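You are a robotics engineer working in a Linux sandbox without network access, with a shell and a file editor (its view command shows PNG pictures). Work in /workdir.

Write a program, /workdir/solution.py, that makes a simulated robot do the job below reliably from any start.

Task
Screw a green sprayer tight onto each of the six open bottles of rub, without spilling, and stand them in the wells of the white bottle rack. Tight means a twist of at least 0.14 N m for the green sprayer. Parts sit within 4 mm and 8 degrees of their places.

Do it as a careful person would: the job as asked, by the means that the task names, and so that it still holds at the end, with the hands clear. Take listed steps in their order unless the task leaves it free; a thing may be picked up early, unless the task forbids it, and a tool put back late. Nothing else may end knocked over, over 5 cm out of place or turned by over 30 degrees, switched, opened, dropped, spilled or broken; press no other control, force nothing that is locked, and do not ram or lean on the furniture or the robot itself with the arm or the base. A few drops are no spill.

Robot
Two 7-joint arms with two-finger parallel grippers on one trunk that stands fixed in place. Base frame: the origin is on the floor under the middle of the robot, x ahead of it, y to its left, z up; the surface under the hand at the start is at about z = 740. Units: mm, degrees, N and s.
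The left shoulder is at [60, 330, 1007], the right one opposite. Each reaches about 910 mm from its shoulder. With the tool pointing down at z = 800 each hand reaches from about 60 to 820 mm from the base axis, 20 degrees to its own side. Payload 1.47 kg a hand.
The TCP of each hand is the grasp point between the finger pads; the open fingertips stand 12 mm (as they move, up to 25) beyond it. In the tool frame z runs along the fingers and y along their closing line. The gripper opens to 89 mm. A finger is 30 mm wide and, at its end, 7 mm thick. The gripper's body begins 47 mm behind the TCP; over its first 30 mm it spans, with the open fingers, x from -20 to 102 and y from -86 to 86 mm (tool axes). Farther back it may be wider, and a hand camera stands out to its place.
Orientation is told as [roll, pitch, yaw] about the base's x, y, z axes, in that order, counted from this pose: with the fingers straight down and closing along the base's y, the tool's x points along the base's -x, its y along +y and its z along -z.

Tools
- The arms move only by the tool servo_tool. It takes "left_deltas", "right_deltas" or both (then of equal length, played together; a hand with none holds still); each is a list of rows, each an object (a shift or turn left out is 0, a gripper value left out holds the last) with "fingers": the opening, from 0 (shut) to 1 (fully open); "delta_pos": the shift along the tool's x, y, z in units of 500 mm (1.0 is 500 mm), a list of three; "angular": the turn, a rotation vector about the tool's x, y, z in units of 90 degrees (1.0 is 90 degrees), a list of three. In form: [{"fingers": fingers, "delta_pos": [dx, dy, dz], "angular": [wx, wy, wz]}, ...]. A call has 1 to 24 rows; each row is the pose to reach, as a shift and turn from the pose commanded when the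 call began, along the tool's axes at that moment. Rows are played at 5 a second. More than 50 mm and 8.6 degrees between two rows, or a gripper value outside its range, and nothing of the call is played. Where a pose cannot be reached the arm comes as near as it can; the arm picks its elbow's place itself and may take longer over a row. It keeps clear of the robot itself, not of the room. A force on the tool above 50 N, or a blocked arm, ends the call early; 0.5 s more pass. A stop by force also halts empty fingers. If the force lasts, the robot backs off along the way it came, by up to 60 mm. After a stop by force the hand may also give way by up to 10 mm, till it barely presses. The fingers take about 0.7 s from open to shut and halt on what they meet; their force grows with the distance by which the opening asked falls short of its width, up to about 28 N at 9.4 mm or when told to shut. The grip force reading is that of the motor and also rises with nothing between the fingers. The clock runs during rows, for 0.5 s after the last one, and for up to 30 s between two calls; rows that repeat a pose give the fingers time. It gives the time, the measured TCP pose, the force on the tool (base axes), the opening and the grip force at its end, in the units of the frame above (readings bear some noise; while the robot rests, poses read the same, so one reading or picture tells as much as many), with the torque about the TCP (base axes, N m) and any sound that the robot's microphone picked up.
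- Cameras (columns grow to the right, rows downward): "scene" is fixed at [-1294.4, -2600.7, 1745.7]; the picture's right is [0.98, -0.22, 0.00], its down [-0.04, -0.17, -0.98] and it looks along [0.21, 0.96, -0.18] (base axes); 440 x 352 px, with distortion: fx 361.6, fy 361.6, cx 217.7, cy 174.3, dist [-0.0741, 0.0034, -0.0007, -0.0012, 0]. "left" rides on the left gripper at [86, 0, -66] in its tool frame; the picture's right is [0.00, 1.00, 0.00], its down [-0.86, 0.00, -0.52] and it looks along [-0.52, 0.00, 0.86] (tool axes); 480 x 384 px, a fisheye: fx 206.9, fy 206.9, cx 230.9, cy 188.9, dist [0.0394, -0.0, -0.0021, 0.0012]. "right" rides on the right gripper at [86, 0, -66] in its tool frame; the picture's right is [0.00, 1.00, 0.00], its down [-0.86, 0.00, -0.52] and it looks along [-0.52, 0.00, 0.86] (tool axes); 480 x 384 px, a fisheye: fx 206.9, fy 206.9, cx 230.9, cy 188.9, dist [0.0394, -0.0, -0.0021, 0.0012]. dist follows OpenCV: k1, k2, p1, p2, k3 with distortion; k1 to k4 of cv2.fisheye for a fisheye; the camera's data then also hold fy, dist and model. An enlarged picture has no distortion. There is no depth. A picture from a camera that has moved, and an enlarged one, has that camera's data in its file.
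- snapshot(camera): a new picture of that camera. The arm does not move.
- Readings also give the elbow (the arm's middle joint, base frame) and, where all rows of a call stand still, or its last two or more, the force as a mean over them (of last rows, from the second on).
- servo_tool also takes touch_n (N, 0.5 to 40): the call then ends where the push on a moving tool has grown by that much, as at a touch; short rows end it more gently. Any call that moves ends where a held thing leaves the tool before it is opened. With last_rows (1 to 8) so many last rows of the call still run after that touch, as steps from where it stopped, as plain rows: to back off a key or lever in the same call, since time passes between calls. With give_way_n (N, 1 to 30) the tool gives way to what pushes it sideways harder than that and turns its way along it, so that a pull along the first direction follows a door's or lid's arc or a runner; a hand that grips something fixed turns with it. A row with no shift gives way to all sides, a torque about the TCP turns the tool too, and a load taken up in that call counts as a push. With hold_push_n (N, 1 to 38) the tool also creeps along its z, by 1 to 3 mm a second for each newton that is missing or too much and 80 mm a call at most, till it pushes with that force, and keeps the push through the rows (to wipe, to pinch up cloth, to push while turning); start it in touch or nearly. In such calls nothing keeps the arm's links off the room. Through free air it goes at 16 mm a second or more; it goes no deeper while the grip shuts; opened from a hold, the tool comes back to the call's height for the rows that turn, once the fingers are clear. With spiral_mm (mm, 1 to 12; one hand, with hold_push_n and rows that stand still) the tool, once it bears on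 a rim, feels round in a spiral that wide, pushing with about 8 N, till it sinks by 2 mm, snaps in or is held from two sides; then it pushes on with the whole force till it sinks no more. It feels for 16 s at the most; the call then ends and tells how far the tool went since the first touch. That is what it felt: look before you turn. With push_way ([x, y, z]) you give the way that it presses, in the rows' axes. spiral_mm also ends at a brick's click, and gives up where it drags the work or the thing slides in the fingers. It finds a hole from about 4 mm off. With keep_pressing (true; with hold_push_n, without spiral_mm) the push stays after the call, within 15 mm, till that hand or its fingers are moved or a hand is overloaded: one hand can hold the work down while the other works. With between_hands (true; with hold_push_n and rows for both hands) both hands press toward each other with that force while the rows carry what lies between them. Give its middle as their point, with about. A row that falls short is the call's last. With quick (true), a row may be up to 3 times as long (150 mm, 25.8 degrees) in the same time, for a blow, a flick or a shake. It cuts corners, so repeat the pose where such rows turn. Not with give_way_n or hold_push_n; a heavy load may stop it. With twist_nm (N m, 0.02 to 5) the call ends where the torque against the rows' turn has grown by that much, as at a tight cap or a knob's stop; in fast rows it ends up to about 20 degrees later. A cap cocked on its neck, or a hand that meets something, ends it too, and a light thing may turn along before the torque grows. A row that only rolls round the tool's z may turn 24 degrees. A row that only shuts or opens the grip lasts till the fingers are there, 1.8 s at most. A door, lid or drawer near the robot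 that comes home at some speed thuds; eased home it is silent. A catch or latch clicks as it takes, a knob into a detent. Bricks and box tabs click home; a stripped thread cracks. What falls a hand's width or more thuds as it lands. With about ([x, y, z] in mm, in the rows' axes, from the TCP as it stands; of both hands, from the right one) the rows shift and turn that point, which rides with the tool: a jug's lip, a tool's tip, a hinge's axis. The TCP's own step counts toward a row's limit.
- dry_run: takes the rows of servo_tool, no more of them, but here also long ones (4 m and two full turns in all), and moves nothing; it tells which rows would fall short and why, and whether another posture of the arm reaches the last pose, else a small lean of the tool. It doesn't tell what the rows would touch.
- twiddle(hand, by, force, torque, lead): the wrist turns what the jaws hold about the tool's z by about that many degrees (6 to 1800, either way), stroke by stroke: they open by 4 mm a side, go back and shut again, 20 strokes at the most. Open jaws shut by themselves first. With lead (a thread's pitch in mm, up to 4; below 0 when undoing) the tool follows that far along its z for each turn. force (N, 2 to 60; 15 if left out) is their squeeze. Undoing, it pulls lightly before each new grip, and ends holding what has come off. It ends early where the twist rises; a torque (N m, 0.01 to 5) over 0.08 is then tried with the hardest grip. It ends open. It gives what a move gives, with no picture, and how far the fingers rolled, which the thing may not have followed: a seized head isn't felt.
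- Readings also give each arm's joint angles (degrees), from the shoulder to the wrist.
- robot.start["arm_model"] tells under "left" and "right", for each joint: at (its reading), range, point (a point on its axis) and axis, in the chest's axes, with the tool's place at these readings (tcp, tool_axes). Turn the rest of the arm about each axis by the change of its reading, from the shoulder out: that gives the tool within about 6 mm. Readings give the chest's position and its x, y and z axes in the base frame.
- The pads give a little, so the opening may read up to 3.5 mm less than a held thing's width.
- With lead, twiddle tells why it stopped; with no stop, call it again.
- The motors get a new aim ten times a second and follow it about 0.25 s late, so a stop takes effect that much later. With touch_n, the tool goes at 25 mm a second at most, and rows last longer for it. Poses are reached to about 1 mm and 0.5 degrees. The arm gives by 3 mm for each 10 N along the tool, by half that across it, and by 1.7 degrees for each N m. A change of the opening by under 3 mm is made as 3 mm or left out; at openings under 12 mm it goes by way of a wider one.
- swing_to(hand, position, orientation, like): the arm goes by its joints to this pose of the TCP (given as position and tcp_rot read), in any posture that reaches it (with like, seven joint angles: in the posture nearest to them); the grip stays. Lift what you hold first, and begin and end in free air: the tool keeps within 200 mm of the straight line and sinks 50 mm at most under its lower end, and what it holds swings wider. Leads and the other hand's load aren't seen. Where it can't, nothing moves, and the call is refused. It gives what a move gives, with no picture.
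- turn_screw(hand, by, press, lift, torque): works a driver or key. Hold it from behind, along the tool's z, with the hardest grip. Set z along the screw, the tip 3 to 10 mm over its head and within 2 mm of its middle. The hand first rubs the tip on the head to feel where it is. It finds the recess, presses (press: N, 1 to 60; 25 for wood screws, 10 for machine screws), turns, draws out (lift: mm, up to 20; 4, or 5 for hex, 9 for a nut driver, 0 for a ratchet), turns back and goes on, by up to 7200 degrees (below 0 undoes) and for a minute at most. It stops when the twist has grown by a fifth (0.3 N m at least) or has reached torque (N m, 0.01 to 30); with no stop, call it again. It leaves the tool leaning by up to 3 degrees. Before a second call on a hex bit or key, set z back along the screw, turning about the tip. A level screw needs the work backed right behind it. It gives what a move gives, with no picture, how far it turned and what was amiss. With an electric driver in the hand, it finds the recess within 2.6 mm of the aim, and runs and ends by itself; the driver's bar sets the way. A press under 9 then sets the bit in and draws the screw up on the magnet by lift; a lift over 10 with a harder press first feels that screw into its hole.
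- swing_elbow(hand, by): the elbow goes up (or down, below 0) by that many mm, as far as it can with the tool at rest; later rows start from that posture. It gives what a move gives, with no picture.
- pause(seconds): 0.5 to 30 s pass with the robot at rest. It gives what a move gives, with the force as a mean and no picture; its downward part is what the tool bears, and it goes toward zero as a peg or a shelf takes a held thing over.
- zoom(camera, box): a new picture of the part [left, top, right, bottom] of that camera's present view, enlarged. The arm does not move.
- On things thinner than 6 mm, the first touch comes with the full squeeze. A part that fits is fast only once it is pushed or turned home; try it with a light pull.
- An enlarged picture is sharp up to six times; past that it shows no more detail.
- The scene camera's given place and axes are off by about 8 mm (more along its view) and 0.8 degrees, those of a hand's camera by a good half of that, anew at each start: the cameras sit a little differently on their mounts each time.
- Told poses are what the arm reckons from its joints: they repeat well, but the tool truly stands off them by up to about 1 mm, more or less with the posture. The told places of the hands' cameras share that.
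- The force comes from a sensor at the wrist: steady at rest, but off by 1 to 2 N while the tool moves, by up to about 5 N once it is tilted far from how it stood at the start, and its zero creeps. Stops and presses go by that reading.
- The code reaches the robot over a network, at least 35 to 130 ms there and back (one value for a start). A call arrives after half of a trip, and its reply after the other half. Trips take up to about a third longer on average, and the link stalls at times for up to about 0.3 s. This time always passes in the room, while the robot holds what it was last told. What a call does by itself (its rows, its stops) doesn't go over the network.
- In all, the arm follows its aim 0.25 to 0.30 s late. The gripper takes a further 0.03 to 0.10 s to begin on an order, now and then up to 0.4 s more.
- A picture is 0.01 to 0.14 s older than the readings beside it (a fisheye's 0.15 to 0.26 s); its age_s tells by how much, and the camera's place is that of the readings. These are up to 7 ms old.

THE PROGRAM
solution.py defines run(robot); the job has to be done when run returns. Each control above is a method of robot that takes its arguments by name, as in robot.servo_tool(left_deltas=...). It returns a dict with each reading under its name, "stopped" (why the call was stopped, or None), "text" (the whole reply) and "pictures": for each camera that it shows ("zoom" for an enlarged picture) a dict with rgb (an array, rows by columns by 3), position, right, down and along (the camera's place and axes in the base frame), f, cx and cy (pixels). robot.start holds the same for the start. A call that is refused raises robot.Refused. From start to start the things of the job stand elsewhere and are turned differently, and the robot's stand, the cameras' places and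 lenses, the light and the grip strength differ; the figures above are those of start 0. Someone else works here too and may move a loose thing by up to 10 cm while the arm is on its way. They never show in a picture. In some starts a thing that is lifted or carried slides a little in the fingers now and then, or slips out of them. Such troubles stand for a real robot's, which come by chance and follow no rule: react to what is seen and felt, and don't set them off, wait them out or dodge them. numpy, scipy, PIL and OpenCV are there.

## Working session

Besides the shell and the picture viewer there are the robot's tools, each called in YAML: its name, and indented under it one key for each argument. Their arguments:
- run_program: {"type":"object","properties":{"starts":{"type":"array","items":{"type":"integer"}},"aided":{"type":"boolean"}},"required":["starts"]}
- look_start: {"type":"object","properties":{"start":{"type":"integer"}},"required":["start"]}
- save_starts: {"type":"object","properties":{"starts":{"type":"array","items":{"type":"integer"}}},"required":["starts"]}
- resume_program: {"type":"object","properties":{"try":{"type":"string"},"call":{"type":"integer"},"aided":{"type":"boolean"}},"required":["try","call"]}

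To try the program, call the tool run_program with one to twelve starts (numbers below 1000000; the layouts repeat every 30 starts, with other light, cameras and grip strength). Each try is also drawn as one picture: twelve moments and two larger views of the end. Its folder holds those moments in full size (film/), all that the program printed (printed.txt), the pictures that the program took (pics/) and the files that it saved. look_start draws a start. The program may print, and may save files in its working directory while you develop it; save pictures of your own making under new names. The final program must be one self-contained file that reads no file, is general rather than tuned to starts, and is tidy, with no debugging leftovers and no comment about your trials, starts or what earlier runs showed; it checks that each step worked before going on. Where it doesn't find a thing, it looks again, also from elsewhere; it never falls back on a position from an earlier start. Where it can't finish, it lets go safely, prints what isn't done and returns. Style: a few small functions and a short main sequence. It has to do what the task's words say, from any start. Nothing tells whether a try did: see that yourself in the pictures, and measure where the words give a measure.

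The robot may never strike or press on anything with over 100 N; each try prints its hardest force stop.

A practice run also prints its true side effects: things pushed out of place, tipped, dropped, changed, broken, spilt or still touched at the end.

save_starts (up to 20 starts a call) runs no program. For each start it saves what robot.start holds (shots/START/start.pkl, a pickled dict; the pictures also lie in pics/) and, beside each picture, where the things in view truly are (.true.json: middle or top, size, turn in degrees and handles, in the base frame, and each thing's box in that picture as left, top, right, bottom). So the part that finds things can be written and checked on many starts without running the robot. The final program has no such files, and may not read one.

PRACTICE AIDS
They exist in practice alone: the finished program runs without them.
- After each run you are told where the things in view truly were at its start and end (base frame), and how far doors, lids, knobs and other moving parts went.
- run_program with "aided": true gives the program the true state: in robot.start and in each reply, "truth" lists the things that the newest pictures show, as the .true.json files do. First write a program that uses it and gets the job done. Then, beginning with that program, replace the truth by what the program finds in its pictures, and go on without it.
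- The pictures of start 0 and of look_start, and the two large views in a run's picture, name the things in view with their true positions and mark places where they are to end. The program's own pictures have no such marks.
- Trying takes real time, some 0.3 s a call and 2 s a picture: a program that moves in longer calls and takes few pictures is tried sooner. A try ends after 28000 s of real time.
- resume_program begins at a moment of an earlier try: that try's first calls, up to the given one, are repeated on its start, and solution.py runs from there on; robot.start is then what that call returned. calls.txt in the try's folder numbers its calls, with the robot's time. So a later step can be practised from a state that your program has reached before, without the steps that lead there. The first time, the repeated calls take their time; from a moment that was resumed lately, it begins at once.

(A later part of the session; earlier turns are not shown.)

View /workdir/pics/m.png

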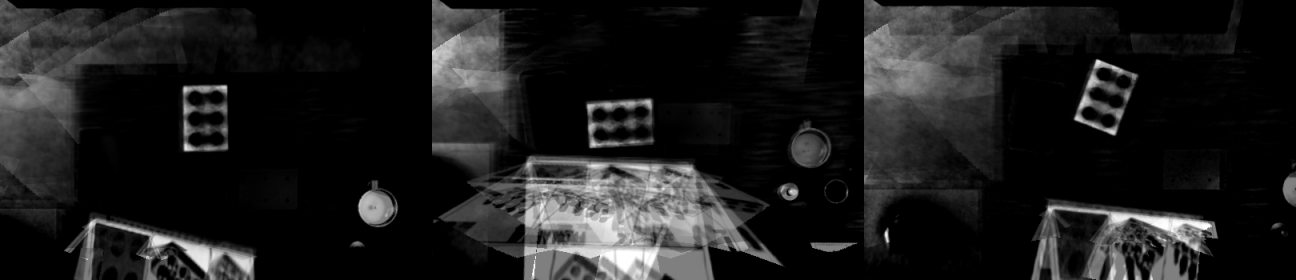

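```bash
cd /workdir; ls; cat build.sh; wc -l src/*.py; cat src/0_head.py src/1_geometry.py src/2_robot.py
```

```text
build.sh
dev
log.txt
mont.py
pics
rect.py
runs
shots
solution.py
src
start0
summ.py
t1.py
t2.py
t3.py
#!/bin/sh
# build.sh [debug|verbose]
cd /workdir; cat src/*.py > solution.py
if [ -n "$1" ]; then echo "VERBOSE=$([ "$1" = verbose ] && echo True || echo False)" >> solution.py; [ -n "$2" ] && cat $2 >> solution.py; cat dev/debug.py >> solution.py; fi
python3 -c "import solution" && wc -l solution.py
   46 src/0_head.py
   98 src/1_geometry.py
  163 src/2_robot.py
  304 src/3_vision.py
  256 src/4_skills.py
   95 src/5_main.py
  962 total
"""Screws a green sprayer tight onto each open bottle and stands the bottles in the rack.

Lengths are in mm and angles in degrees, in the base frame unless said otherwise.
"""
import warnings
from itertools import product

import cv2
import numpy as np
from scipy import ndimage
from scipy.optimize import least_squares
from scipy.spatial.transform import Rotation

warnings.filterwarnings("ignore", message="Gimbal lock")

X, Y, UP = np.eye(3)
CIRCLE = np.array([(np.cos(a), np.sin(a), 0) for a in np.radians(range(0, 360, 5))])

TABLE = 740.0
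CRUISE = TABLE + 235
OPEN = 89.0
ATTEMPTS = 15
CAMERA = np.array([86.0, 0.0, -66.0])

RACK_TOP, WELL_RADIUS = TABLE + 21, 16.0
WELLS = 52.0 * np.array([(i, j, 0) for i in (-1, 0, 1) for j in (-0.5, 0.5)])
TRAY_FLOOR = TABLE + 4
# A bottle's radius, and heights over its foot: its shoulder, its mouth, a screwed-on sprayer's open end.
BOTTLE_RADIUS, SHOULDER, MOUTH, SEAT = 15.0, 35.0, 54.0, 41.0
SEATED = TRAY_FLOOR + SEAT
# A sprayer's green parts as (distance from its open end, radius), and how far its tube stands out.
COLLAR, CAP = ((0.4, 10.2), (12.5, 10.2)), ((12.5, 8.5), (33.8, 7.4))
TUBE = 37.0
# How far over a sprayer's open end the TCP is when the fingers hold its cap or its collar from above.
BY_CAP, BY_COLLAR = 42.0, 27.0

# Grasps of a lying sprayer: (shift toward the cap, opening, pitch, roll, -1 with the camera on the cap's side).
HANDY_GRASPS = list(product((-2, -5, -8), (24, 27, 30), (-10, -5, 0, 5, 10), (-12, -6, 0, 6, 12), (1,)))
ANY_GRASPS = list(product((-8, -2, 6, 16, 26), (24, 27, 30), (-30, -20, -10, 0, 10, 20, 30), (-12, 0, 12), (1, -1)))
BOTTLE_GRASPS = list(product((-24, -28), (36, 40, 44), (-10, 0, 10), (-12, 0, 12), (1,)))
# Where a turning stroke begins (as for Hand.facing), and the twist to tighten to (N m).
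STROKE_FROM, TWIST = 15, 0.2
# Level shifts, about 1 mm apart and ever farther out, to try when a part comes down on a rim.
NUDGES = [0.56 * np.sqrt(n) * np.array([np.cos(2.4 * n), np.sin(2.4 * n), 0]) for n in range(30)]


# ---------------------------------------------------------------- geometry


class Failed(Exception):
    """A step did not work out."""


def check(condition, otherwise):
    if not condition:
        raise Failed(otherwise)


def unit(v):
    return np.asarray(v, float) / np.linalg.norm(v, axis=-1, keepdims=True)


def turn(axis, degrees):
    return Rotation.from_rotvec(np.asarray(axis, float) * degrees, degrees=True).as_matrix()


def angle(a, b):
    return np.degrees(np.arccos(np.clip(unit(a) @ unit(b), -1, 1)))


def frame(z, x):
    """Axes whose z is given and whose x is as near as can be to the given x."""
    z = unit(z)
    x = unit(x - z * (z @ x))
    return np.stack([x, np.cross(z, x), z], axis=1)


def downward(yaw=0.0):
    """Tool axes with the fingers straight down; at yaw 0 the camera is on the robot's side."""
    return turn(UP, yaw) @ np.diag([-1.0, 1.0, -1.0])


def heading(v):
    return np.degrees(np.arctan2(v[1], v[0]))


def at_height(point, z):
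    return np.array([point[0], point[1], z], float)


def apart(a, b):
    """Distance as seen from above."""
    return np.linalg.norm(np.asarray(a)[..., :2] - np.asarray(b)[..., :2], axis=-1)


def between(start, end, shift, degrees):
    """Poses on the straight way to the end pose, at most the given shift and turn apart."""
    (p0, r0), (p1, r1) = start, end
    spin = Rotation.from_matrix(r1 @ r0.T).as_rotvec(degrees=True)
    count = int(np.ceil(max(1, np.linalg.norm(p1 - p0) / shift, np.linalg.norm(spin) / degrees)))
    return [(p0 + (p1 - p0) * t, turn(spin, t) @ r0) for t in np.arange(1, count + 1) / count]


class Arm:
    """Kinematics of one arm, from the model that the robot gives."""

    def __init__(self, start, name):
        model, chest = start["arm_model"][name], np.array(start["chest position"])
        self.rest, self.range = np.array(model["at"]), np.array(model["range"])
        self.points, self.axes = model["point"] + chest, unit(model["axis"])
        self.tcp, self.tool = model["tcp"] + chest, np.array(model["tool_axes"]).T

    def forward(self, joints):
        turns = Rotation.from_rotvec(self.axes * (joints - self.rest)[:, None], degrees=True)
        r, t, points, axes = np.eye(3), np.zeros(3), [], []
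        for point, axis, step in zip(self.points, self.axes, turns.as_matrix()):
            points.append(r @ point + t)
            axes.append(r @ axis)
            r, t = r @ step, t + r @ (point - step @ point)
        return r @ self.tcp + t, r @ self.tool, np.array(points), np.array(axes)

    def solve(self, p, r, joints):
        """Joint angles near the given ones that reach a pose, or None."""
        low, high = self.range[:, 0] + 6, self.range[:, 1] - 6
        for _ in range(50):
            here, tool, points, axes = self.forward(joints)
            miss = np.r_[p - here, 200 * Rotation.from_matrix(r @ tool.T).as_rotvec()]
            if np.linalg.norm(miss) < 0.5:
                return joints
            slope = np.vstack([np.cross(axes, here - points).T, 200 * axes.T])
            push = slope.T @ miss
            slope[:, (joints <= low) & (push < 0) | (joints >= high) & (push > 0)] = 0
            step = np.degrees(slope.T @ np.linalg.solve(slope @ slope.T + 100 * np.eye(6), miss))
            joints = np.clip(joints + step * min(1, 25 / abs(step).max()), low, high)
        return None

    def posture(self, p, r):
        """Joint angles for a pose with the elbow high and the wrist little twisted, or None."""
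        seeds = [np.array([45.0, 0, -20, 120, a, 50, b]) for a in (0, -70, 70) for b in (-120, 0, 120)]
        found = [q for q in (self.solve(p, r, seed) for seed in seeds) if q is not None]
        return min(found, default=None,
                   key=lambda q: abs(q) @ [0, 0, 0.5, 0, 0.3, 0, 0.1] - self.forward(q)[2][3, 2] / 2)


# ---------------------------------------------------------------- cameras and hands


class View:
    """A picture with its camera; mount is the hand's running estimate of the camera's error."""

    def __init__(self, picture, mount):
        self.rgb, self.mount = picture["rgb"].astype(np.float32), mount
        self.told_place = np.array(picture["position"])
        self.told_axes = np.stack([picture[k] for k in ("right", "down", "along")], axis=1)
        self.focus = np.array([picture["f"], picture.get("fy", picture["f"])])
        self.middle = np.array([picture["cx"], picture["cy"]])
        self.bend = picture["dist"] if picture.get("model") == "fisheye" else None

    @property
    def place(self):
        return self.told_place + self.told_axes @ self.mount[:3]

    @property
    def axes(self):
        return self.told_axes @ turn(self.mount[3:], 1)

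    def pixels(self, points):
        local = (points - self.place) @ self.axes
        if self.bend is None:
            scale = 1 / np.maximum(local[..., 2], 1e-3)
        else:
            radius = np.hypot(local[..., 0], local[..., 1]) + 1e-9
            off = np.arctan2(radius, local[..., 2])
            scale = off * np.polyval([*self.bend[::-1], 1], off ** 2) / radius
        return self.middle + self.focus * local[..., :2] * scale[..., None]

    def sample(self, image, points):
        """The image's values where a two-way array of points shows; nan outside it."""
        return cv2.remap(np.float32(image), np.float32(self.pixels(points)), None, cv2.INTER_LINEAR,
                         borderValue=(np.nan,) * 4)


class Hand:
    """One arm with its gripper and camera. aim is the commanded pose, pose the measured one."""

    def __init__(self, robot, name):
        self.robot, self.name, self.reply = robot, name, robot.start
        self.arm = Arm(robot.start, name)
        self.shoulder = self.arm.points[1]
        self.side = np.sign(self.shoulder[1])
        self.mount, self.calibrated = np.zeros(6), False
        self.aim = self.pose
        self.first_view, self.first_pose = self.look(), self.pose

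    def read(self, what):
        return np.array(self.reply[f"{self.name}_{what}"], float)

    @property
    def pose(self):
        lean = Rotation.from_euler("xyz", self.read("tcp_rot"), degrees=True).as_matrix()
        return self.read("position"), lean @ downward()

    def call(self, control, **arguments):
        try:
            return getattr(self.robot, control)(**arguments)
        except self.robot.Refused as refusal:
            raise Failed(f"the {self.name} hand's {control} was refused: {refusal}")

    def play(self, poses, **options):
        """Runs through the poses and settles at the last; False if the robot stopped early."""
        for first in range(0, len(poses), 22):
            part, (p0, r0) = poses[first:first + 22], self.aim
            rows = [{"delta_pos": ((p - p0) @ r0 / 500).tolist(),
                     "angular": (Rotation.from_matrix(r0.T @ r).as_rotvec(degrees=True) / 90).tolist()}
                    for p, r in part + part[-1:]]
            self.reply = self.call("servo_tool", **{f"{self.name}_deltas": rows}, **options)
            if self.reply["stopped"] or np.linalg.norm(self.pose[0] - part[-1][0]) > 8:
                self.aim = self.pose
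                return False
            self.aim = part[-1]
        return True

    def move(self, p, r=None, step=40):
        arrived = self.play(between(self.aim, (p, self.aim[1] if r is None else r), step, 8))
        check(arrived, f"the {self.name} hand was stopped on its way: {self.reply['stopped']}")

    def feel(self, p, step=5, force=3):
        """Moves slowly in a straight line; False if something is touched on the way."""
        return self.play(between(self.aim, (p, self.aim[1]), step, 8), touch_n=force)

    def swing(self, p, r, joints=None, halvings=3):
        """Goes by the joints to a pose, in parts where the tool would stray from the straight way."""
        joints = self.arm.posture(p, r) if joints is None else joints
        check(joints is not None, f"a pose is out of the {self.name} arm's reach")
        halfway, middle = (self.pose[0] + p) / 2, (self.read("joint angles") + joints) / 2
        stray, axes = self.arm.forward(middle)[:2]
        if halvings and (stray[2] < halfway[2] - 25 or apart(stray, halfway) > 60):
            self.swing(halfway, axes, self.arm.solve(halfway, axes, middle), halvings - 1)
            return self.swing(p, r, joints, halvings - 1)
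        angles = Rotation.from_matrix(r @ downward()).as_euler("xyz", degrees=True)
        self.reply = self.call("swing_to", hand=self.name, position=p.tolist(),
                               orientation=angles.tolist(), like=joints.tolist())
        self.aim = self.pose
        check(np.linalg.norm(self.aim[0] - p) < 8, f"the {self.name} arm was stopped: {self.reply['stopped']}")
        self.aim = (p, r)

    def spare_reach(self, p, r):
        return 700 - np.linalg.norm(p - 245 * r[:, 2] - self.shoulder)

    def within_reach(self, p, r):
        """The point itself, or the nearest one toward the shoulder that the arm reaches with ease."""
        inward = unit(at_height(self.shoulder - p, 0))
        while self.spare_reach(p, r) < 0 and apart(p, self.shoulder) > 300:
            p = p + 2 * inward
        return p

    def facing(self, point, beside):
        """Top-down tool axes with the camera turned so far clockwise from the shoulder's side."""
        return downward(heading(point - self.shoulder) - beside)

    def rise(self, z=CRUISE):
        p, r = self.aim
        if p[2] < z:
            self.move(self.within_reach(at_height(p, z), r))

    def travel(self, p, r):
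        """Goes to a pose by way of a height that clears everything on the table."""
        self.rise()
        self.swing(self.within_reach(at_height(p, max(p[2], CRUISE)), r), r)
        if np.linalg.norm(self.aim[0] - p) > 0.1:
            self.move(p, r)

    def park(self):
        self.travel(np.array([330, 400 * self.side, TABLE + 290]), downward(-30))

    @property
    def holding(self):
        return self.read("grip_force") > 5 and self.read("opening") > 10

    def holds(self, width):
        return self.holding and abs(self.read("opening") - width) < 2

    def grip(self, millimetres):
        """Sets the fingers and returns the opening that they come to."""
        self.reply = self.call("servo_tool", **{f"{self.name}_deltas": [{"fingers": millimetres / OPEN}]})
        return float(self.read("opening"))

    def let_go(self, by=12):
        self.grip(min(self.read("opening") + by, OPEN))

    def look(self, point=None, radius=None):
        """The camera's whole view, or an enlarged one of the surroundings of a point."""
        if point is None:
            return View(self.call("snapshot", camera=self.name)["pictures"][self.name], self.mount)
        first, (p0, r0), (p, r) = self.first_view, self.first_pose, self.pose
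        seen = p0 + r0 @ r.T @ (point - p)
        half = np.clip(first.focus[0] * np.arctan2(radius, np.linalg.norm(seen - first.place)), 30, 150)
        middle = np.clip(first.pixels(seen), half + 1, np.array(first.rgb.shape[1::-1]) - half - 1)
        box = [round(edge) for edge in (*(middle - half), *(middle + half))]
        return View(self.call("zoom", camera=self.name, box=box)["pictures"]["zoom"], self.mount)

    def look_down(self, point, radius, r, z):
        """An enlarged view of a point from as straight above it as the arm reaches."""
        self.travel(self.within_reach(at_height(point - r @ CAMERA, z), r), r)
        return self.look(point, radius)
```

```bash
cd /workdir; cat src/3_vision.py
```

```text
# ---------------------------------------------------------------- seeing


def grid(low, high, cell):
    """Points of a level map between two corners, with rows along x."""
    return np.moveaxis(np.mgrid[low[0]:high[0]:cell, low[1]:high[1]:cell, 0:1], 0, -1)[:, :, 0]


AREA = grid((180, -460), (880, 620), 2.0)


def is_green(rgb):
    return rgb[..., 1] - np.maximum(rgb[..., 0], rgb[..., 2]) > 0.2 * (rgb[..., 1] + 20)


def is_wood(shade):
    """shade is a colour as a multiple of the table's."""
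    return (shade.max(-1) < 1.17 * shade.min(-1)) & (shade[..., 1] > 0.4)


def is_dark(shade):
    """Dark and not brown, as the rub in a bottle's shoulder is."""
    return ((shade * (1, 0.86, 0.67)).max(-1) < 0.6) & (shade[..., 2] > 1.05 * shade[..., 0])


def table_shades(view):
    """A view's colours as multiples of the table's, with nan where the gripper shows."""
    rgb = cv2.GaussianBlur(view.rgb, (0, 0), 0.5 if view.bend is not None else 1.2)
    if view.bend is not None:
        row, column = np.indices(rgb.shape[:2]) - view.middle[::-1, None, None]
        rgb[(row > np.where(abs(column) < 55, 110, 29)) | (np.hypot(row, column) > 225)] = np.nan
    seen = view.sample(rgb, AREA[::3, ::3] + TABLE * UP).reshape(-1, 3)
    warm = (seen[:, 0] > seen[:, 1]) & (seen[:, 1] > 1.1 * seen[:, 2])
    check(warm.sum() > 20, "the table is not in view")
    return rgb / np.median(seen[warm], axis=0)


def match(image, cell, shape, reach, yaws):
    """For each cell of a map, the best score of a shape (weights by along and across) and its yaw."""
    x, y = np.mgrid[-reach // cell:reach // cell + 1, -reach // cell:reach // cell + 1] * cell
    scores = []
    for c, s in zip(np.cos(np.radians(yaws)), np.sin(np.radians(yaws))):
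        weights = shape(c * x + s * y, c * y - s * x).astype(np.float32)
        weights /= np.where(weights > 0, weights[weights > 0].sum(), -weights[weights < 0].sum() or 1)
        scores.append(cv2.filter2D(np.float32(image), -1, weights, borderType=cv2.BORDER_CONSTANT))
    return np.max(scores, axis=0), np.array(yaws)[np.argmax(scores, axis=0)]


def best_cell(scores):
    return np.unravel_index(np.argmax(scores), scores.shape)


def peaks(scores, least, spacing):
    """The cells of the work area's map that score best in their neighbourhood, best first."""
    scores, found = scores * (scores == ndimage.maximum_filter(scores, 7)), []
    while scores.max() > least:
        found.append(best_cell(scores))
        scores[apart(AREA, AREA[found[-1]]) < spacing] = 0
    return found


def disc_shape(radius, gap):
    def shape(along, across):
        out = np.hypot(along, across) - radius
        return np.where(out < 0, 1, np.where((out > gap) & (out < gap + 6), -1, 0))
    return shape


def rack_shape(along, across):
    wells = np.any([np.hypot(along - x, across - y) < WELL_RADIUS for x, y, _ in WELLS], axis=0)
    outside = np.maximum(abs(along) - 81, abs(across) - 55)
    return np.where((outside < 0) & ~wells, 1, np.where(outside < 10, -1, 0))


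def leaflet_shape(along, across):
    paper = (along > 0) & (along < 30) & (abs(across) < 210)
    return np.where(paper, 1, np.where((abs(along) < 30) & (abs(across) < 230), -1, 0))


def sprayer_shape(along, across):
    outside = np.maximum(abs(along) - 17.3, abs(across) - np.where(along < -2.8, 10, 7.5))
    return np.where(outside < 0, 1, np.where(outside < 3, -1, 0))


def fit_circle(view, image, middle, radius, search):
    """Middle of a level dark disc on a lighter ground, or None if there is no such edge nearby."""
    slopes, fitted = CIRCLE + UP, radius
    for width in (search, 4, 2):
        steps = np.linspace(-width, width, 61)
        values = view.sample(image, middle + CIRCLE[:, None] * (fitted + steps)[:, None])
        edges = steps[np.nan_to_num(ndimage.gaussian_filter1d(values, 2, order=1)).argmax(axis=1)]
        fit = least_squares(lambda x: slopes @ x - edges, np.zeros(3), loss="cauchy", f_scale=width / 10)
        middle, fitted = middle + [*fit.x[:2], 0], fitted + fit.x[2]
    return middle if np.mean(abs(fit.fun) < 0.45) > 0.6 and abs(fitted - radius) < 1.5 else None


def find_well(view, guess, search=8):
    return fit_circle(view, view.rgb.min(axis=2), at_height(guess, RACK_TOP), WELL_RADIUS, search)


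def dark_disc(view, foot):
    """Where the dark shoulder of a bottle shows, within 10 mm of over a guess at its foot."""
    near = grid(foot - 35, foot + 35, 1.0) + (foot[2] + SHOULDER) * UP
    darkness = -np.log(np.nan_to_num(view.sample(view.rgb.max(axis=2), near), nan=100) + 5)
    scores, _ = match(darkness, 1, disc_shape(14, 2), 22, [0])
    cell = best_cell(np.where(apart(near, foot) < 10, scores, -np.inf))
    check(scores[cell] > 0.3, "the bottle is not where it was seen")
    return near[cell]


def find_bottle(view, guess):
    """The foot of an open bottle, in the tray or on the table, seen from straight above."""
    middle = fit_circle(view, view.rgb.max(axis=2), dark_disc(view, guess), BOTTLE_RADIUS, 6)
    check(middle is not None, "the bottle's outline doesn't fit")
    check(not is_green(view.sample(view.rgb, middle[None, None])).any(), "the bottle is not open")
    ground = view.sample(view.rgb, at_height(middle, TABLE) + 22 * CIRCLE[None])
    return at_height(middle, TABLE if np.mean(ground[..., 0] > 1.2 * ground[..., 2]) > 0.7 else TRAY_FLOOR)


def fit_mount(views, rack, yaw):
    """A hand camera's shift and turn on its mount, from the rack's wells seen from many sides."""
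    sights = [(view.told_place, view.told_axes, unit((seen - view.place) @ view.axes), well)
              for view, well in product(views, WELLS)
              if (seen := find_well(view, rack + turn(UP, yaw) @ well)) is not None]
    check(len(sights) >= 12, "too few wells of the rack were seen")
    places, axes, rays, wells = map(np.array, zip(*sights))

    def misses(x):
        points = at_height(rack, RACK_TOP) + x[6:9] + wells @ turn(UP, yaw + x[9]).T
        local = (np.einsum("ni,nij->nj", points - places, axes) - x[:3]) @ turn(x[3:6], 1)
        return np.r_[np.cross(local, rays).ravel(), x[:3] / 20, x[3:6] / 2, x[8] / 4]

    fit = least_squares(misses, np.zeros(10), loss="soft_l1", f_scale=0.3)
    return fit.x[:6], len(sights) >= 32 and np.std(fit.fun) < 0.35


def green_outline(view, near):
    """Edge pixels of the green things around a point, which of them border on black, and mm a pixel."""
    green = is_green(cv2.GaussianBlur(view.rgb, (0, 0), 1))
    pixels = np.argwhere(green & ~ndimage.binary_erosion(green, border_value=1))[:, ::-1]
    scale = np.linalg.norm(near - view.place) / view.focus[0]
    pixels = pixels[np.linalg.norm(pixels - view.pixels(near), axis=1) * scale < 32]
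    pixels = pixels[::len(pixels) // 400 + 1]
    black = ndimage.binary_dilation(view.rgb.max(axis=2) < 55, iterations=5)
    return pixels, black[pixels[:, 1], pixels[:, 0]], scale


def outside_sprayer(view, pixels, end, axes):
    """How many pixels each pixel lies outside a sprayer's outline; below 0 inside it."""
    ring = CIRCLE[::3] @ axes.T
    distances = []
    for part in (COLLAR, CAP):
        corners = view.pixels(np.vstack([end + up * axes[:, 2] + radius * ring for up, radius in part]))
        hull = corners[cv2.convexHull(np.float32(corners), returnPoints=False).ravel()]
        normals = unit((np.roll(hull, -1, axis=0) - hull) @ [[0, -1], [1, 0]])
        distances.append(np.max(pixels @ normals.T - np.sum(hull * normals, axis=1), axis=1))
    return np.minimum(*distances)


def fit_sprayer(views, end, axes, slack):
    """A sprayer's open end and the way to its cap, from a guess whose z axis points to the cap.

    slack tells how far off the guess may be: along its x, y and z, and about its x and y.
    """
    outlines = [(view, *green_outline(view, end + 15 * axes[:, 2])) for view in views]
    check(all(len(pixels) > 40 for _, pixels, _, _ in outlines), "the sprayer is not in view")

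    def placed(x):
        return end + axes @ x[:3], axes @ turn([*x[3:5], 0], 1)

    def misses(x, view, pixels, hidden, scale):
        off = outside_sprayer(view, pixels, *placed(x)) * scale + x[5]
        return np.where(hidden, np.maximum(off, 0), off)

    def cost(x, width):
        off = np.concatenate([misses(x, *outline) for outline in outlines]) / width
        return np.r_[np.sign(off) * np.sqrt(np.log1p(off ** 2)), 2 * x / [*slack, 0.15]]

    x = np.zeros(6)
    for width in (4, 1.5, 0.5):
        x = least_squares(cost, x, x_scale=[1, 1, 1, 3, 3, 0.2], max_nfev=25, args=(width,)).x
    for outline in outlines:
        off = misses(x, *outline)
        check(np.mean(abs(off[off < 3]) < 0.8) > 0.6 and np.sum(off < 3) > 40, "the sprayer's outline doesn't fit")
    return placed(x)[0], placed(x)[1][:, 2]


def find_lying_sprayer(view, guess):
    """The open end and axis of the sprayer whose green part lies near a point, seen from above."""
    near = grid(guess - 45, guess + 45, 0.5) + guess[2] * UP
    scores, yaws = match(is_green(view.sample(view.rgb, near)), 0.5, sprayer_shape, 24, range(0, 360, 10))
    cell = best_cell(scores - apart(near, guess) / 50)
    check(scores[cell] > 0.5, "the sprayer is not where it was seen")
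    axis = turn(UP, yaws[cell]) @ turn(Y, 7) @ X
    return fit_sprayer([view], near[cell] - 17.3 * axis, frame(axis, UP), (1, 5, 5, 10, 1))


def on_a_bottle(view, end, axis):
    """Whether a bottle's dark body lies behind the open end of a lying sprayer."""
    behind = end + grid((-9, 5), (10, 38), 1.0) @ np.array([np.cross(axis, UP), -axis, UP])
    return np.mean(view.sample(is_dark(table_shades(view)), behind) > 0.5) > 0.3


class Scene:
    """What stands where on the table, by the votes of several whole views."""

    def __init__(self):
        self.surveys, self.tried, self.wells, self.upright = 0, [], WELLS, []

    def update(self, views):
        self.views, shades = views, np.array([table_shades(view) for view in views])
        self.blind, green = np.isnan(shades[..., 0]), is_green(np.array([view.rgb for view in views]))
        wood = self.vote(is_wood(shades), TABLE)
        parts, _ = ndimage.label(ndimage.binary_opening(wood > 0.5, iterations=3))
        board = np.uint8(parts == np.argmax(np.bincount(parts[parts > 0])))
        table = cv2.fillConvexPoly(0 * board, cv2.convexHull(cv2.findNonZero(board)), 1) > 0
        self.room = 2 * ndimage.distance_transform_edt(board)

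        white = np.clip((np.minimum(shades[..., 2], 1.3 * shades.min(-1)) - 1.1) / 0.4, 0, 1)
        scores, yaws = match(self.vote(white, RACK_TOP), 2, rack_shape, 112, range(0, 180, 3))
        cell = best_cell(scores * table)
        check(scores[cell] > 0.3, "the rack is not in view")
        self.rack, self.rack_yaw = AREA[cell] + RACK_TOP * UP, yaws[cell]
        self.wells = self.rack + WELLS @ turn(UP, self.rack_yaw).T

        paper = self.vote((shades[..., 2] > 1.1 * shades[..., 0]) & (shades[..., 2] > 0.8), TABLE)
        scores, yaws = match(paper - wood, 2, leaflet_shape, 240, range(-30, 31))
        cell = best_cell(scores * (AREA[..., 0] > 450))
        self.leaflet = (AREA[cell], turn(UP, yaws[cell])) if scores[cell] > 1 else None
        covered = table & (wood < 0.5) & (self.leaflet_heights(AREA) <= TABLE)

        scores, _ = match(self.vote(is_dark(shades), TABLE + 2 + SHOULDER), 2, disc_shape(13, 6), 26, [0])
        self.bottles = [AREA[cell] + TRAY_FLOOR * UP for cell in peaks(scores * covered, 0.4, 28)]

        tall = np.minimum(*[ndimage.uniform_filter(self.vote(green, SEATED + up), 7) for up in (6, 26)])
        self.upright = [AREA[cell] + SEATED * UP for cell in peaks(tall * covered, 0.5, 28)]
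        self.bottles = [b for b in self.bottles if all(apart(b, point) > 20 for point in self.upright)]
        for point, (view, mask) in product(self.upright, zip(views, green)):
            outline = view.pixels(np.vstack([point + up * UP + 14 * CIRCLE for up in (-6, 42)]))
            cv2.fillConvexPoly(mask.view(np.uint8), cv2.convexHull(np.int32(outline.round())), 0)

        levels = TABLE + np.arange(11, 80, 10)
        blobs = np.array([ndimage.uniform_filter(self.vote(green, z), 7) for z in levels])
        scores = ndimage.gaussian_filter(blobs.max(axis=0), 2) * covered
        self.lying = [AREA[cell] + levels[np.argmax(blobs[:, cell[0], cell[1]] - levels / 200)] * UP
                      for cell in peaks(scores, 0.35, 22)]

    @property
    def free_wells(self):
        return [well for well in self.wells if all(apart(well, point) > 12 for point in self.upright)]

    @property
    def loose(self):
        """The upright sprayers outside the rack's wells."""
        return [point for point in self.upright if apart(self.wells, point).min() > 12]

    def tries(self, point):
        return sum(np.linalg.norm(point - other) < 15 for other in self.tried)

    def choose(self, points, what):
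        """The first of the points that have been tried least; the scene forgets the thing there."""
        check(points, f"no {what} is in view")
        chosen = min(points, key=self.tries)
        self.tried.append(chosen)
        for things in (self.bottles, self.lying, self.upright):
            things[:] = [point for point in things if point is not chosen]
        return chosen

    def vote(self, masks, z):
        """The share of the views in which each cell of the work area, at a height, shows in the masks."""
        seen = np.array([view.sample(np.where(blind, np.nan, mask), AREA + z * UP)
                         for view, blind, mask in zip(self.views, self.blind, masks)])
        return np.nansum(seen, axis=0) / np.maximum(np.isfinite(seen).sum(axis=0), 2)

    def leaflet_heights(self, points):
        """How high the leaflet, which leans away from its foot, stands over the points."""
        if self.leaflet is None:
            return np.full(points.shape[:-1], TABLE)
        behind, aside, _ = np.moveaxis((points - self.leaflet[0]) @ self.leaflet[1], -1, 0)
        return TABLE + np.clip(2.1 * behind, 0, 270) * (abs(aside) < 230)

    def free_spot(self, low, high):
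        """The point of the table, between two corners, that has the most room around it."""
        inside = np.all((AREA[..., :2] >= low) & (AREA[..., :2] <= high), axis=-1)
        central = -apart(AREA, np.add(low, high) / 2) / 10
        return AREA[best_cell(np.where(inside, self.room + central, -np.inf))] + TABLE * UP

    def heights(self, view, near, end, axis, bottled):
        """How high things stand on a fine map around a sprayer, itself left out, from a view above it."""
        shade, top = table_shades(view), self.leaflet_heights(near)
        pink = shade[..., 0] > 1.2 * shade[..., 1]
        blue = shade[..., 2] > 2 * shade[..., 0]
        along = np.clip((near - end) @ at_height(axis, 0) / (axis[:2] @ axis[:2]), -TUBE - 2, 30)
        own = apart(near, end + along[..., None] * axis) < np.where(along > -4, 12.5, 18 if bottled else 5)
        for mask, height in ((pink & (shade[..., 2] > 1.1 * shade[..., 1]), 48), (blue, 14),
                             (~is_wood(shade) & ~blue & (shade[..., 1] > 0.4), 21)):
            there = view.sample(mask, near + (TABLE + height) * UP) > 0.5
            top = np.maximum(top, TABLE + height * (there & ~own))
        for points, height in ((self.bottles, 60), (self.upright, 82)):
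            for point in points:
                top = np.maximum(top, TABLE + height * (apart(near, point) < BOTTLE_RADIUS + 4))
        return top
```

```bash
cd /workdir; cat src/4_skills.py src/5_main.py
```

```text
# ---------------------------------------------------------------- looking around


def survey(left, right, scene):
    """Looks over the whole table with both hands, from other places each time; they end parked."""
    views, shift = [], 15 * NUDGES[scene.surveys % 6] + (TABLE + 290) * UP
    scene.surveys += 1
    for hand, (outer, inner) in ((right, (-260, -60)), (left, (340, 100))):
        if not hand.holding:
            hand.grip(OPEN)
        for x, y, yaw in ((420, outer, -15), (420, inner, 0), (580, inner, 180), (580, outer, 180)):
            hand.travel(shift + (x, y, 0), downward(yaw))
            views.append(hand.look())
        hand.park()
    scene.update(views)


def calibrate(hand, scene):
    """Finds how the camera sits on the hand by looking at the rack from all round."""
    over, views = hand.within_reach(at_height(scene.rack, CRUISE + 100), downward()), []
    for yaw, lean in ((0, 0 * X), (-90, 0 * X), (180, 25 * X), (180, 0 * X), (180, -25 * X),
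                      (90, 0 * X), (90, -25 * Y)):
        pose = at_height(over, TABLE + 190), turn(lean, 1) @ downward(yaw * hand.side)
        (hand.swing if views else hand.travel)(*pose)
        views.append(hand.look(scene.rack, 110))
    hand.park()
    for _ in range(2):
        hand.mount[:], hand.calibrated = fit_mount(views, scene.rack, scene.rack_yaw)
    check(hand.calibrated, f"the {hand.name} camera's views of the rack don't agree")
    scene.update(scene.views)


# ---------------------------------------------------------------- picking up


def gripper_underside(opening):
    """Points on the gripper's outline, in tool axes."""
    finger = [(0, 25), (3, 25), (7, 25), (10, 12), (13.5, 12), (17, -21), (28, -30), (39, -39), (50, -47)]
    points = [(x, side * (opening / 2 + y), z) for x in range(-15, 16, 3) for y, z in finger for side in (-1, 1)]
    points += [(x, y, -44) for x in (-20, 25) for y in range(-54, 55, 9)]
    points += [(x, y, z) for x, z in ((-58, -76), (50, -55), (80, -58), (113, -58)) for y in (-14, 0, 14)]
    return np.array(points)


def grasp_pose(end, axis, along, opening, pitch, roll, flip):
    """The pose that takes a lying sprayer across its axis, the fingertips just clear of the ground."""
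    ground = min(end[2] - 11, end[2] + 34 * axis[2] - 7)
    ground = TABLE if ground < TABLE + 5 else ground
    r = turn(axis, roll) @ frame(-UP, -flip * axis) @ turn(Y, pitch)
    p = end + along * axis
    lowest = (p + gripper_underside(opening) @ r.T)[:, 2].min()
    return p - r[:, 2] * (lowest - ground - 2.5) / r[2, 2], r


def best_grasp(hand, near, heights, end, axis, choices):
    """Of the grasps within reach, the plainest that leaves the most room; with that room in mm."""
    swollen = [cv2.dilate(np.float32(heights), cv2.getStructuringElement(cv2.MORPH_ELLIPSE, (size, size)))
               for size in (1, 3, 5, 7, 9)]
    ranked = []
    for grasp in choices:
        p, r = grasp_pose(end, axis, *grasp)
        if hand.spare_reach(p, r) > 0:
            points = p + gripper_underside(grasp[1]) @ r.T
            row, column = np.clip(np.round(points - near[0, 0])[:, :2].astype(int), 0, len(near) - 1).T
            room = sum(np.all(points[:, 2] > top[row, column]) for top in swollen) - 1
            along, opening, pitch, roll, _ = grasp
            ranked.append((room + opening / 4 - abs(along) / 8 - (abs(pitch) + abs(roll)) / 12, room, grasp))
    _, room, grasp = max(ranked, key=lambda entry: (entry[1] >= 0, entry[0]), default=(0, -1, None))
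    return grasp, room


def pick_up(hand, scene, guess):
    """Takes a lying sprayer, or the bottle that it is on.

    Returns the sprayer's open end and axis in tool axes, and whether this grasp can hand it on.
    """
    above = hand.look_down(guess, 90, hand.facing(guess, 180), CRUISE)
    end, axis = find_lying_sprayer(above, guess)
    bottled, near = on_a_bottle(above, end, axis), grid(end - 150, end + 150, 1.0)
    heights = scene.heights(above, near, end, axis, bottled)
    grasp, room = best_grasp(hand, near, heights, end, axis, BOTTLE_GRASPS if bottled else HANDY_GRASPS)
    handy = room >= 1 and hand.name == "left"
    if not handy:
        grasp, room = best_grasp(hand, near, heights, end, axis, BOTTLE_GRASPS * bottled + ANY_GRASPS)
    check(room >= 0, "there is no room for the fingers beside a sprayer")

    p, r = grasp_pose(end, axis, *grasp)
    hand.travel(p - 85 * r[:, 2], r)
    hand.grip(grasp[1])
    end, axis = fit_sprayer([above, hand.look(end + 15 * axis, 40)], end, frame(axis, UP), (4, 1, 1, 2, 5))
    p, r = grasp_pose(end, axis, *grasp)
    hand.move(p - 50 * r[:, 2], r)
    hand.feel(p)
    check(np.linalg.norm(hand.pose[0] - p) < 3, "the fingers met something beside the sprayer")
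    p, r = hand.aim
    check(hand.grip(0) > 13, "the fingers missed the sprayer")
    hand.move(p - 85 * r[:, 2], step=15)
    return (end - p) @ r * (1, 0, 1), unit(axis @ r * (1, 0, 1)), handy


def put_down(hand, scene, r):
    """Sets what the hand holds on a free part of the table, by feel, and parks."""
    spot = scene.free_spot((360, -40), (520, 200))
    hand.travel(spot + 110 * UP, r)
    hand.feel(spot + 20 * UP)
    hand.let_go()
    hand.park()


# ---------------------------------------------------------------- from hand to hand


def present(left, station, end, axis):
    """Holds a sprayer, given in tool axes, upright at the station with the hand level beside it."""
    r = frame(UP, -Y) @ frame(axis, UP).T
    left.travel(station - r @ end, r)


def measure_upright(right, guess, r, lean):
    """The open end and axis of an upright sprayer that may lean so far about x and y, from two sides.

    The hand ends over it, open, with the tool axes r.
    """
    right.grip(OPEN)
    views = []
    for axes in (turn(UP, -90) @ r, r):
        right.move(guess + 65 * UP + 30 * axes[:, 0], axes)
        views.append(right.look(guess + 15 * UP, 40))
    return fit_sprayer(views, guess, np.eye(3), (5, 5, 5, *lean))


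def take_upright(right, end, axis, height, r):
    """Closes the hand from above on a measured sprayer, with the tool axes r if it were truly upright."""
    r = frame(axis, X) @ r
    right.move(end + 65 * axis, r)
    right.grip(30)
    check(right.feel(end + height * axis), "the fingers met something on their way onto the sprayer")
    right.grip(0)
    check(right.holds(16 if height > 35 else 20), "the fingers missed the sprayer")


def withdraw(left):
    left.let_go(20)
    p, r = left.aim
    left.move(p - 60 * r[:, 2], step=20)
    left.move(p + 220 * Y)


def hang(right):
    """How far under the TCP the open end of the sprayer in the hand is now."""
    p, r = right.pose
    height = BY_CAP if right.holds(16) else BY_COLLAR
    check(right.holds(16) or right.holds(20), "the sprayer slipped out of the fingers")
    end = p - height * UP
    end, _ = fit_sprayer([right.look(end + 10 * UP, 35)], end, np.eye(3), (0.3, 0.3, 6, 1, 1))
    return p[2] - end[2]


# ---------------------------------------------------------------- screwing


def tap_home(hand, rim, depth, spacing):
    """Lowers the TCP from over a rim point; while it lands on the rim, lifts it and tries a little aside."""
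    r = hand.aim[1]
    for nudge in NUDGES + NUDGES:
        over = rim + spacing * nudge + 3 * UP
        hand.play([(over, r)] * 2 + between((over, r), (over - (depth + 6) * UP, r), 4, 8), touch_n=3)
        sunk = rim[2] - hand.pose[0][2]
        if abs(sunk) > 4:
            return sunk
    return 0


def insert(right, guess):
    """Leads the tube of the held sprayer into a bottle until the collar rests on the thread."""
    foot = find_bottle(right.look_down(guess + SHOULDER * UP, 40, right.facing(guess, 105), TABLE + 200), guess)
    right.move(at_height(foot, TABLE + 200), right.facing(foot, STROKE_FROM))
    right.move(foot + (MOUTH + TUBE + 12 + BY_CAP) * UP)
    height = hang(right)
    check(apart(dark_disc(right.look(foot + SHOULDER * UP, 40), foot), foot) < 5, "the bottle has been moved")
    check(right.feel(foot + (MOUTH + 3 + height) * UP), "the tube did not go into the bottle")
    sunk = tap_home(right, foot + (MOUTH - 2 + height) * UP, 9, 0.75)
    check(4 < sunk < 11, "the sprayer did not come to rest on the thread")
    return right.pose[0] - height * UP


def run_down(right, end):
    """Turns a sprayer down its thread, pressing so that the bottle stays put, and takes it by its collar."""
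    p, r = end + BY_CAP * UP, right.facing(end, STROKE_FROM)
    rolls = [turn(UP, -degrees) @ r for degrees in range(0, 120, 23)]
    press = 2.5 * unit(at_height(right.shoulder - p, 0)) - 5.5 * UP
    for stroke in range(5):
        top = p - 0.7 * stroke * UP
        right.grip(0)
        check(right.holds(16), "the fingers missed the sprayer's cap")
        right.play([(top + press, axes) for axes in rolls[:1] + rolls])
        right.grip(28)
        right.play([(top, axes) for axes in rolls[::-1]])
    end, axis = measure_upright(right, end - 3 * UP, r, (2, 2))
    take_upright(right, end, UP, BY_COLLAR, r)


def clamp(left, right, station):
    """Brings the bottle that hangs from the right hand to the station, where the left hand takes its body."""
    r = frame(-Y, -UP)
    left.travel(station + 220 * Y - 24 * UP, r)
    left.grip(50)
    right.rise()
    right.move(station + BY_COLLAR * UP, right.facing(station, STROKE_FROM))
    right.move(station + hang(right) * UP)
    left.move(station + 50 * Y - 24 * UP)
    check(left.feel(station + 8 * Y - 24 * UP), "the left hand met something on its way to the bottle")
    left.grip(16)
    check(left.holds(29), "no bottle came along with the sprayer")


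def tighten(right, end, axis):
    """Turns the sprayer on the clamped bottle until a fresh grip meets the full twist at once."""
    take_upright(right, end, axis, BY_COLLAR, right.facing(end, STROKE_FROM))
    p, r = right.aim
    for _ in range(14):
        right.play([(p, turn(axis, -degrees) @ r) for degrees in range(2, 46, 2)], twist_nm=TWIST)
        tight = "torque" in (right.reply["stopped"] or "") and angle(right.pose[1][:, 0], r[:, 0]) < 6
        right.grip(30)
        if tight:
            return
        right.move(p, r)
        right.grip(0)
    raise Failed("the sprayer does not come tight")


# ---------------------------------------------------------------- into the rack


def well_axes(right, well):
    """Tool axes for standing a bottle in a well: top-down, or leaning for a far one."""
    p, r = at_height(well, SEATED + BY_COLLAR), right.facing(well, 105)
    if right.spare_reach(p + 60 * UP, r) > 15:
        return r
    leaning = [right.facing(well, 180) @ turn(Y, lean) for lean in range(20, 50, 5)]
    return next((r for r in leaning if right.spare_reach(p + 60 * UP, r) > 0), leaning[-1])


def stand_in_well(right, guess, r):
    """Lowers the held bottle into a well and lets go once it stands on the well's floor."""
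    well = find_well(right.look_down(guess, 40, r, TABLE + 200), guess)
    check(well is not None, "the well is not where it was seen")
    right.move(right.within_reach(at_height(well, TABLE + 200), r))
    height = hang(right) + SEAT
    right.move(well + (70 + height) * UP)
    check(right.feel(well + (4 + height) * UP), "something is in the way over the well")
    check(10 < tap_home(right, well + height * UP, 16, 1.2) < 18, "the bottle did not go into its well")
    right.grip(30)
    right.move(right.aim[0] + 60 * UP, step=20)


# ---------------------------------------------------------------- the job


def fetch(left, right, scene, station):
    """Gets a lying sprayer into the right hand, upright. False if it could only be laid somewhere handier."""
    guess = scene.choose(scene.lying, "loose sprayer")
    hands = [hand for hand in (left, right) if apart(guess, hand.shoulder) < 760]
    check(hands, "a sprayer lies out of reach")
    hand = hands[(scene.tries(guess) - 1) % len(hands)]
    end, axis, handy = pick_up(hand, scene, guess)
    if not handy:
        r = hand.aim[1]
        put_down(hand, scene, turn(UP, 90 - heading(r @ axis)) @ r)
        return False
    present(left, station, end, axis)
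    right.travel(station + 100 * UP, downward(-90))
    end, axis = measure_upright(right, station, downward(), (6, 0.5))
    take_upright(right, end, axis, BY_COLLAR if left.holds(29) else BY_CAP, downward())
    withdraw(left)
    return True


def screw_on(right, scene):
    """Screws the held sprayer onto an open bottle, or else one that stands on its bottle already."""
    if right.holding:
        return run_down(right, insert(right, scene.choose(scene.bottles, "open bottle")))
    guess = scene.choose(scene.loose, "capped bottle")
    r = right.facing(guess, STROKE_FROM)
    right.travel(guess + 100 * UP, r)
    end, _ = measure_upright(right, guess, r, (2, 2))
    take_upright(right, end, UP, BY_CAP, r)
    run_down(right, end)


def tighten_and_rack(left, right, scene, station):
    clamp(left, right, station)
    end, axis = measure_upright(right, station, downward(), (2, 0.5))
    tighten(right, end, axis)
    well = scene.choose(sorted(scene.free_wells, key=lambda w: -apart(w, right.shoulder)), "free well")
    r = well_axes(right, well)
    take_upright(right, end, axis, BY_COLLAR, r)
    withdraw(left)
    left.park()
    stand_in_well(right, well, r)
    scene.upright.append(well)
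    right.park()


def work(left, right, scene):
    """Carries the job on from whatever the right hand holds, for as long as the scene stays true."""
    for hand in (left, right):
        if not hand.calibrated:
            calibrate(hand, scene)
    while scene.free_wells:
        station = at_height(scene.free_spot((400, -20), (500, 120)), CRUISE)
        if not (right.holding or scene.loose or fetch(left, right, scene, station)):
            return
        if not right.holds(20):
            screw_on(right, scene)
        tighten_and_rack(left, right, scene, station)


def back_off(left, right, scene, keep):
    """Parts the hands and parks them. What they hold is put down, unless the right one may keep it."""
    if left.holding or not right.holding:
        right.let_go()
    if not left.holding and left.aim[0][2] < CRUISE:
        left.let_go()
        left.move(left.aim[0] - 50 * left.aim[1][:, 2], step=20)
    if right.aim[0][2] < CRUISE + 50:
        right.move(right.aim[0] + 50 * UP, step=20)
    for hand in (right, left):
        hand.park()
    for hand in (left,) if keep else (left, right):
        if hand.holding:
            put_down(hand, scene, downward())


def run(robot):
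    left, right, scene = Hand(robot, "left"), Hand(robot, "right"), Scene()
    kept = 0
    for attempts_left in reversed(range(ATTEMPTS)):
        try:
            kept = kept + 1 if right.holding else 0
            back_off(left, right, scene, keep=attempts_left and kept < 3)
            survey(left, right, scene)
            if not (scene.free_wells and attempts_left):
                break
            work(left, right, scene)
        except Failed as failure:
            print(f"Looking again, because {failure}.")
    if scene.free_wells:
        print(f"Not done: {len(scene.free_wells)} of the six bottles are not capped and in the rack.")
    else:
        print("Done: six bottles stand in the rack with their sprayers tight.")
```

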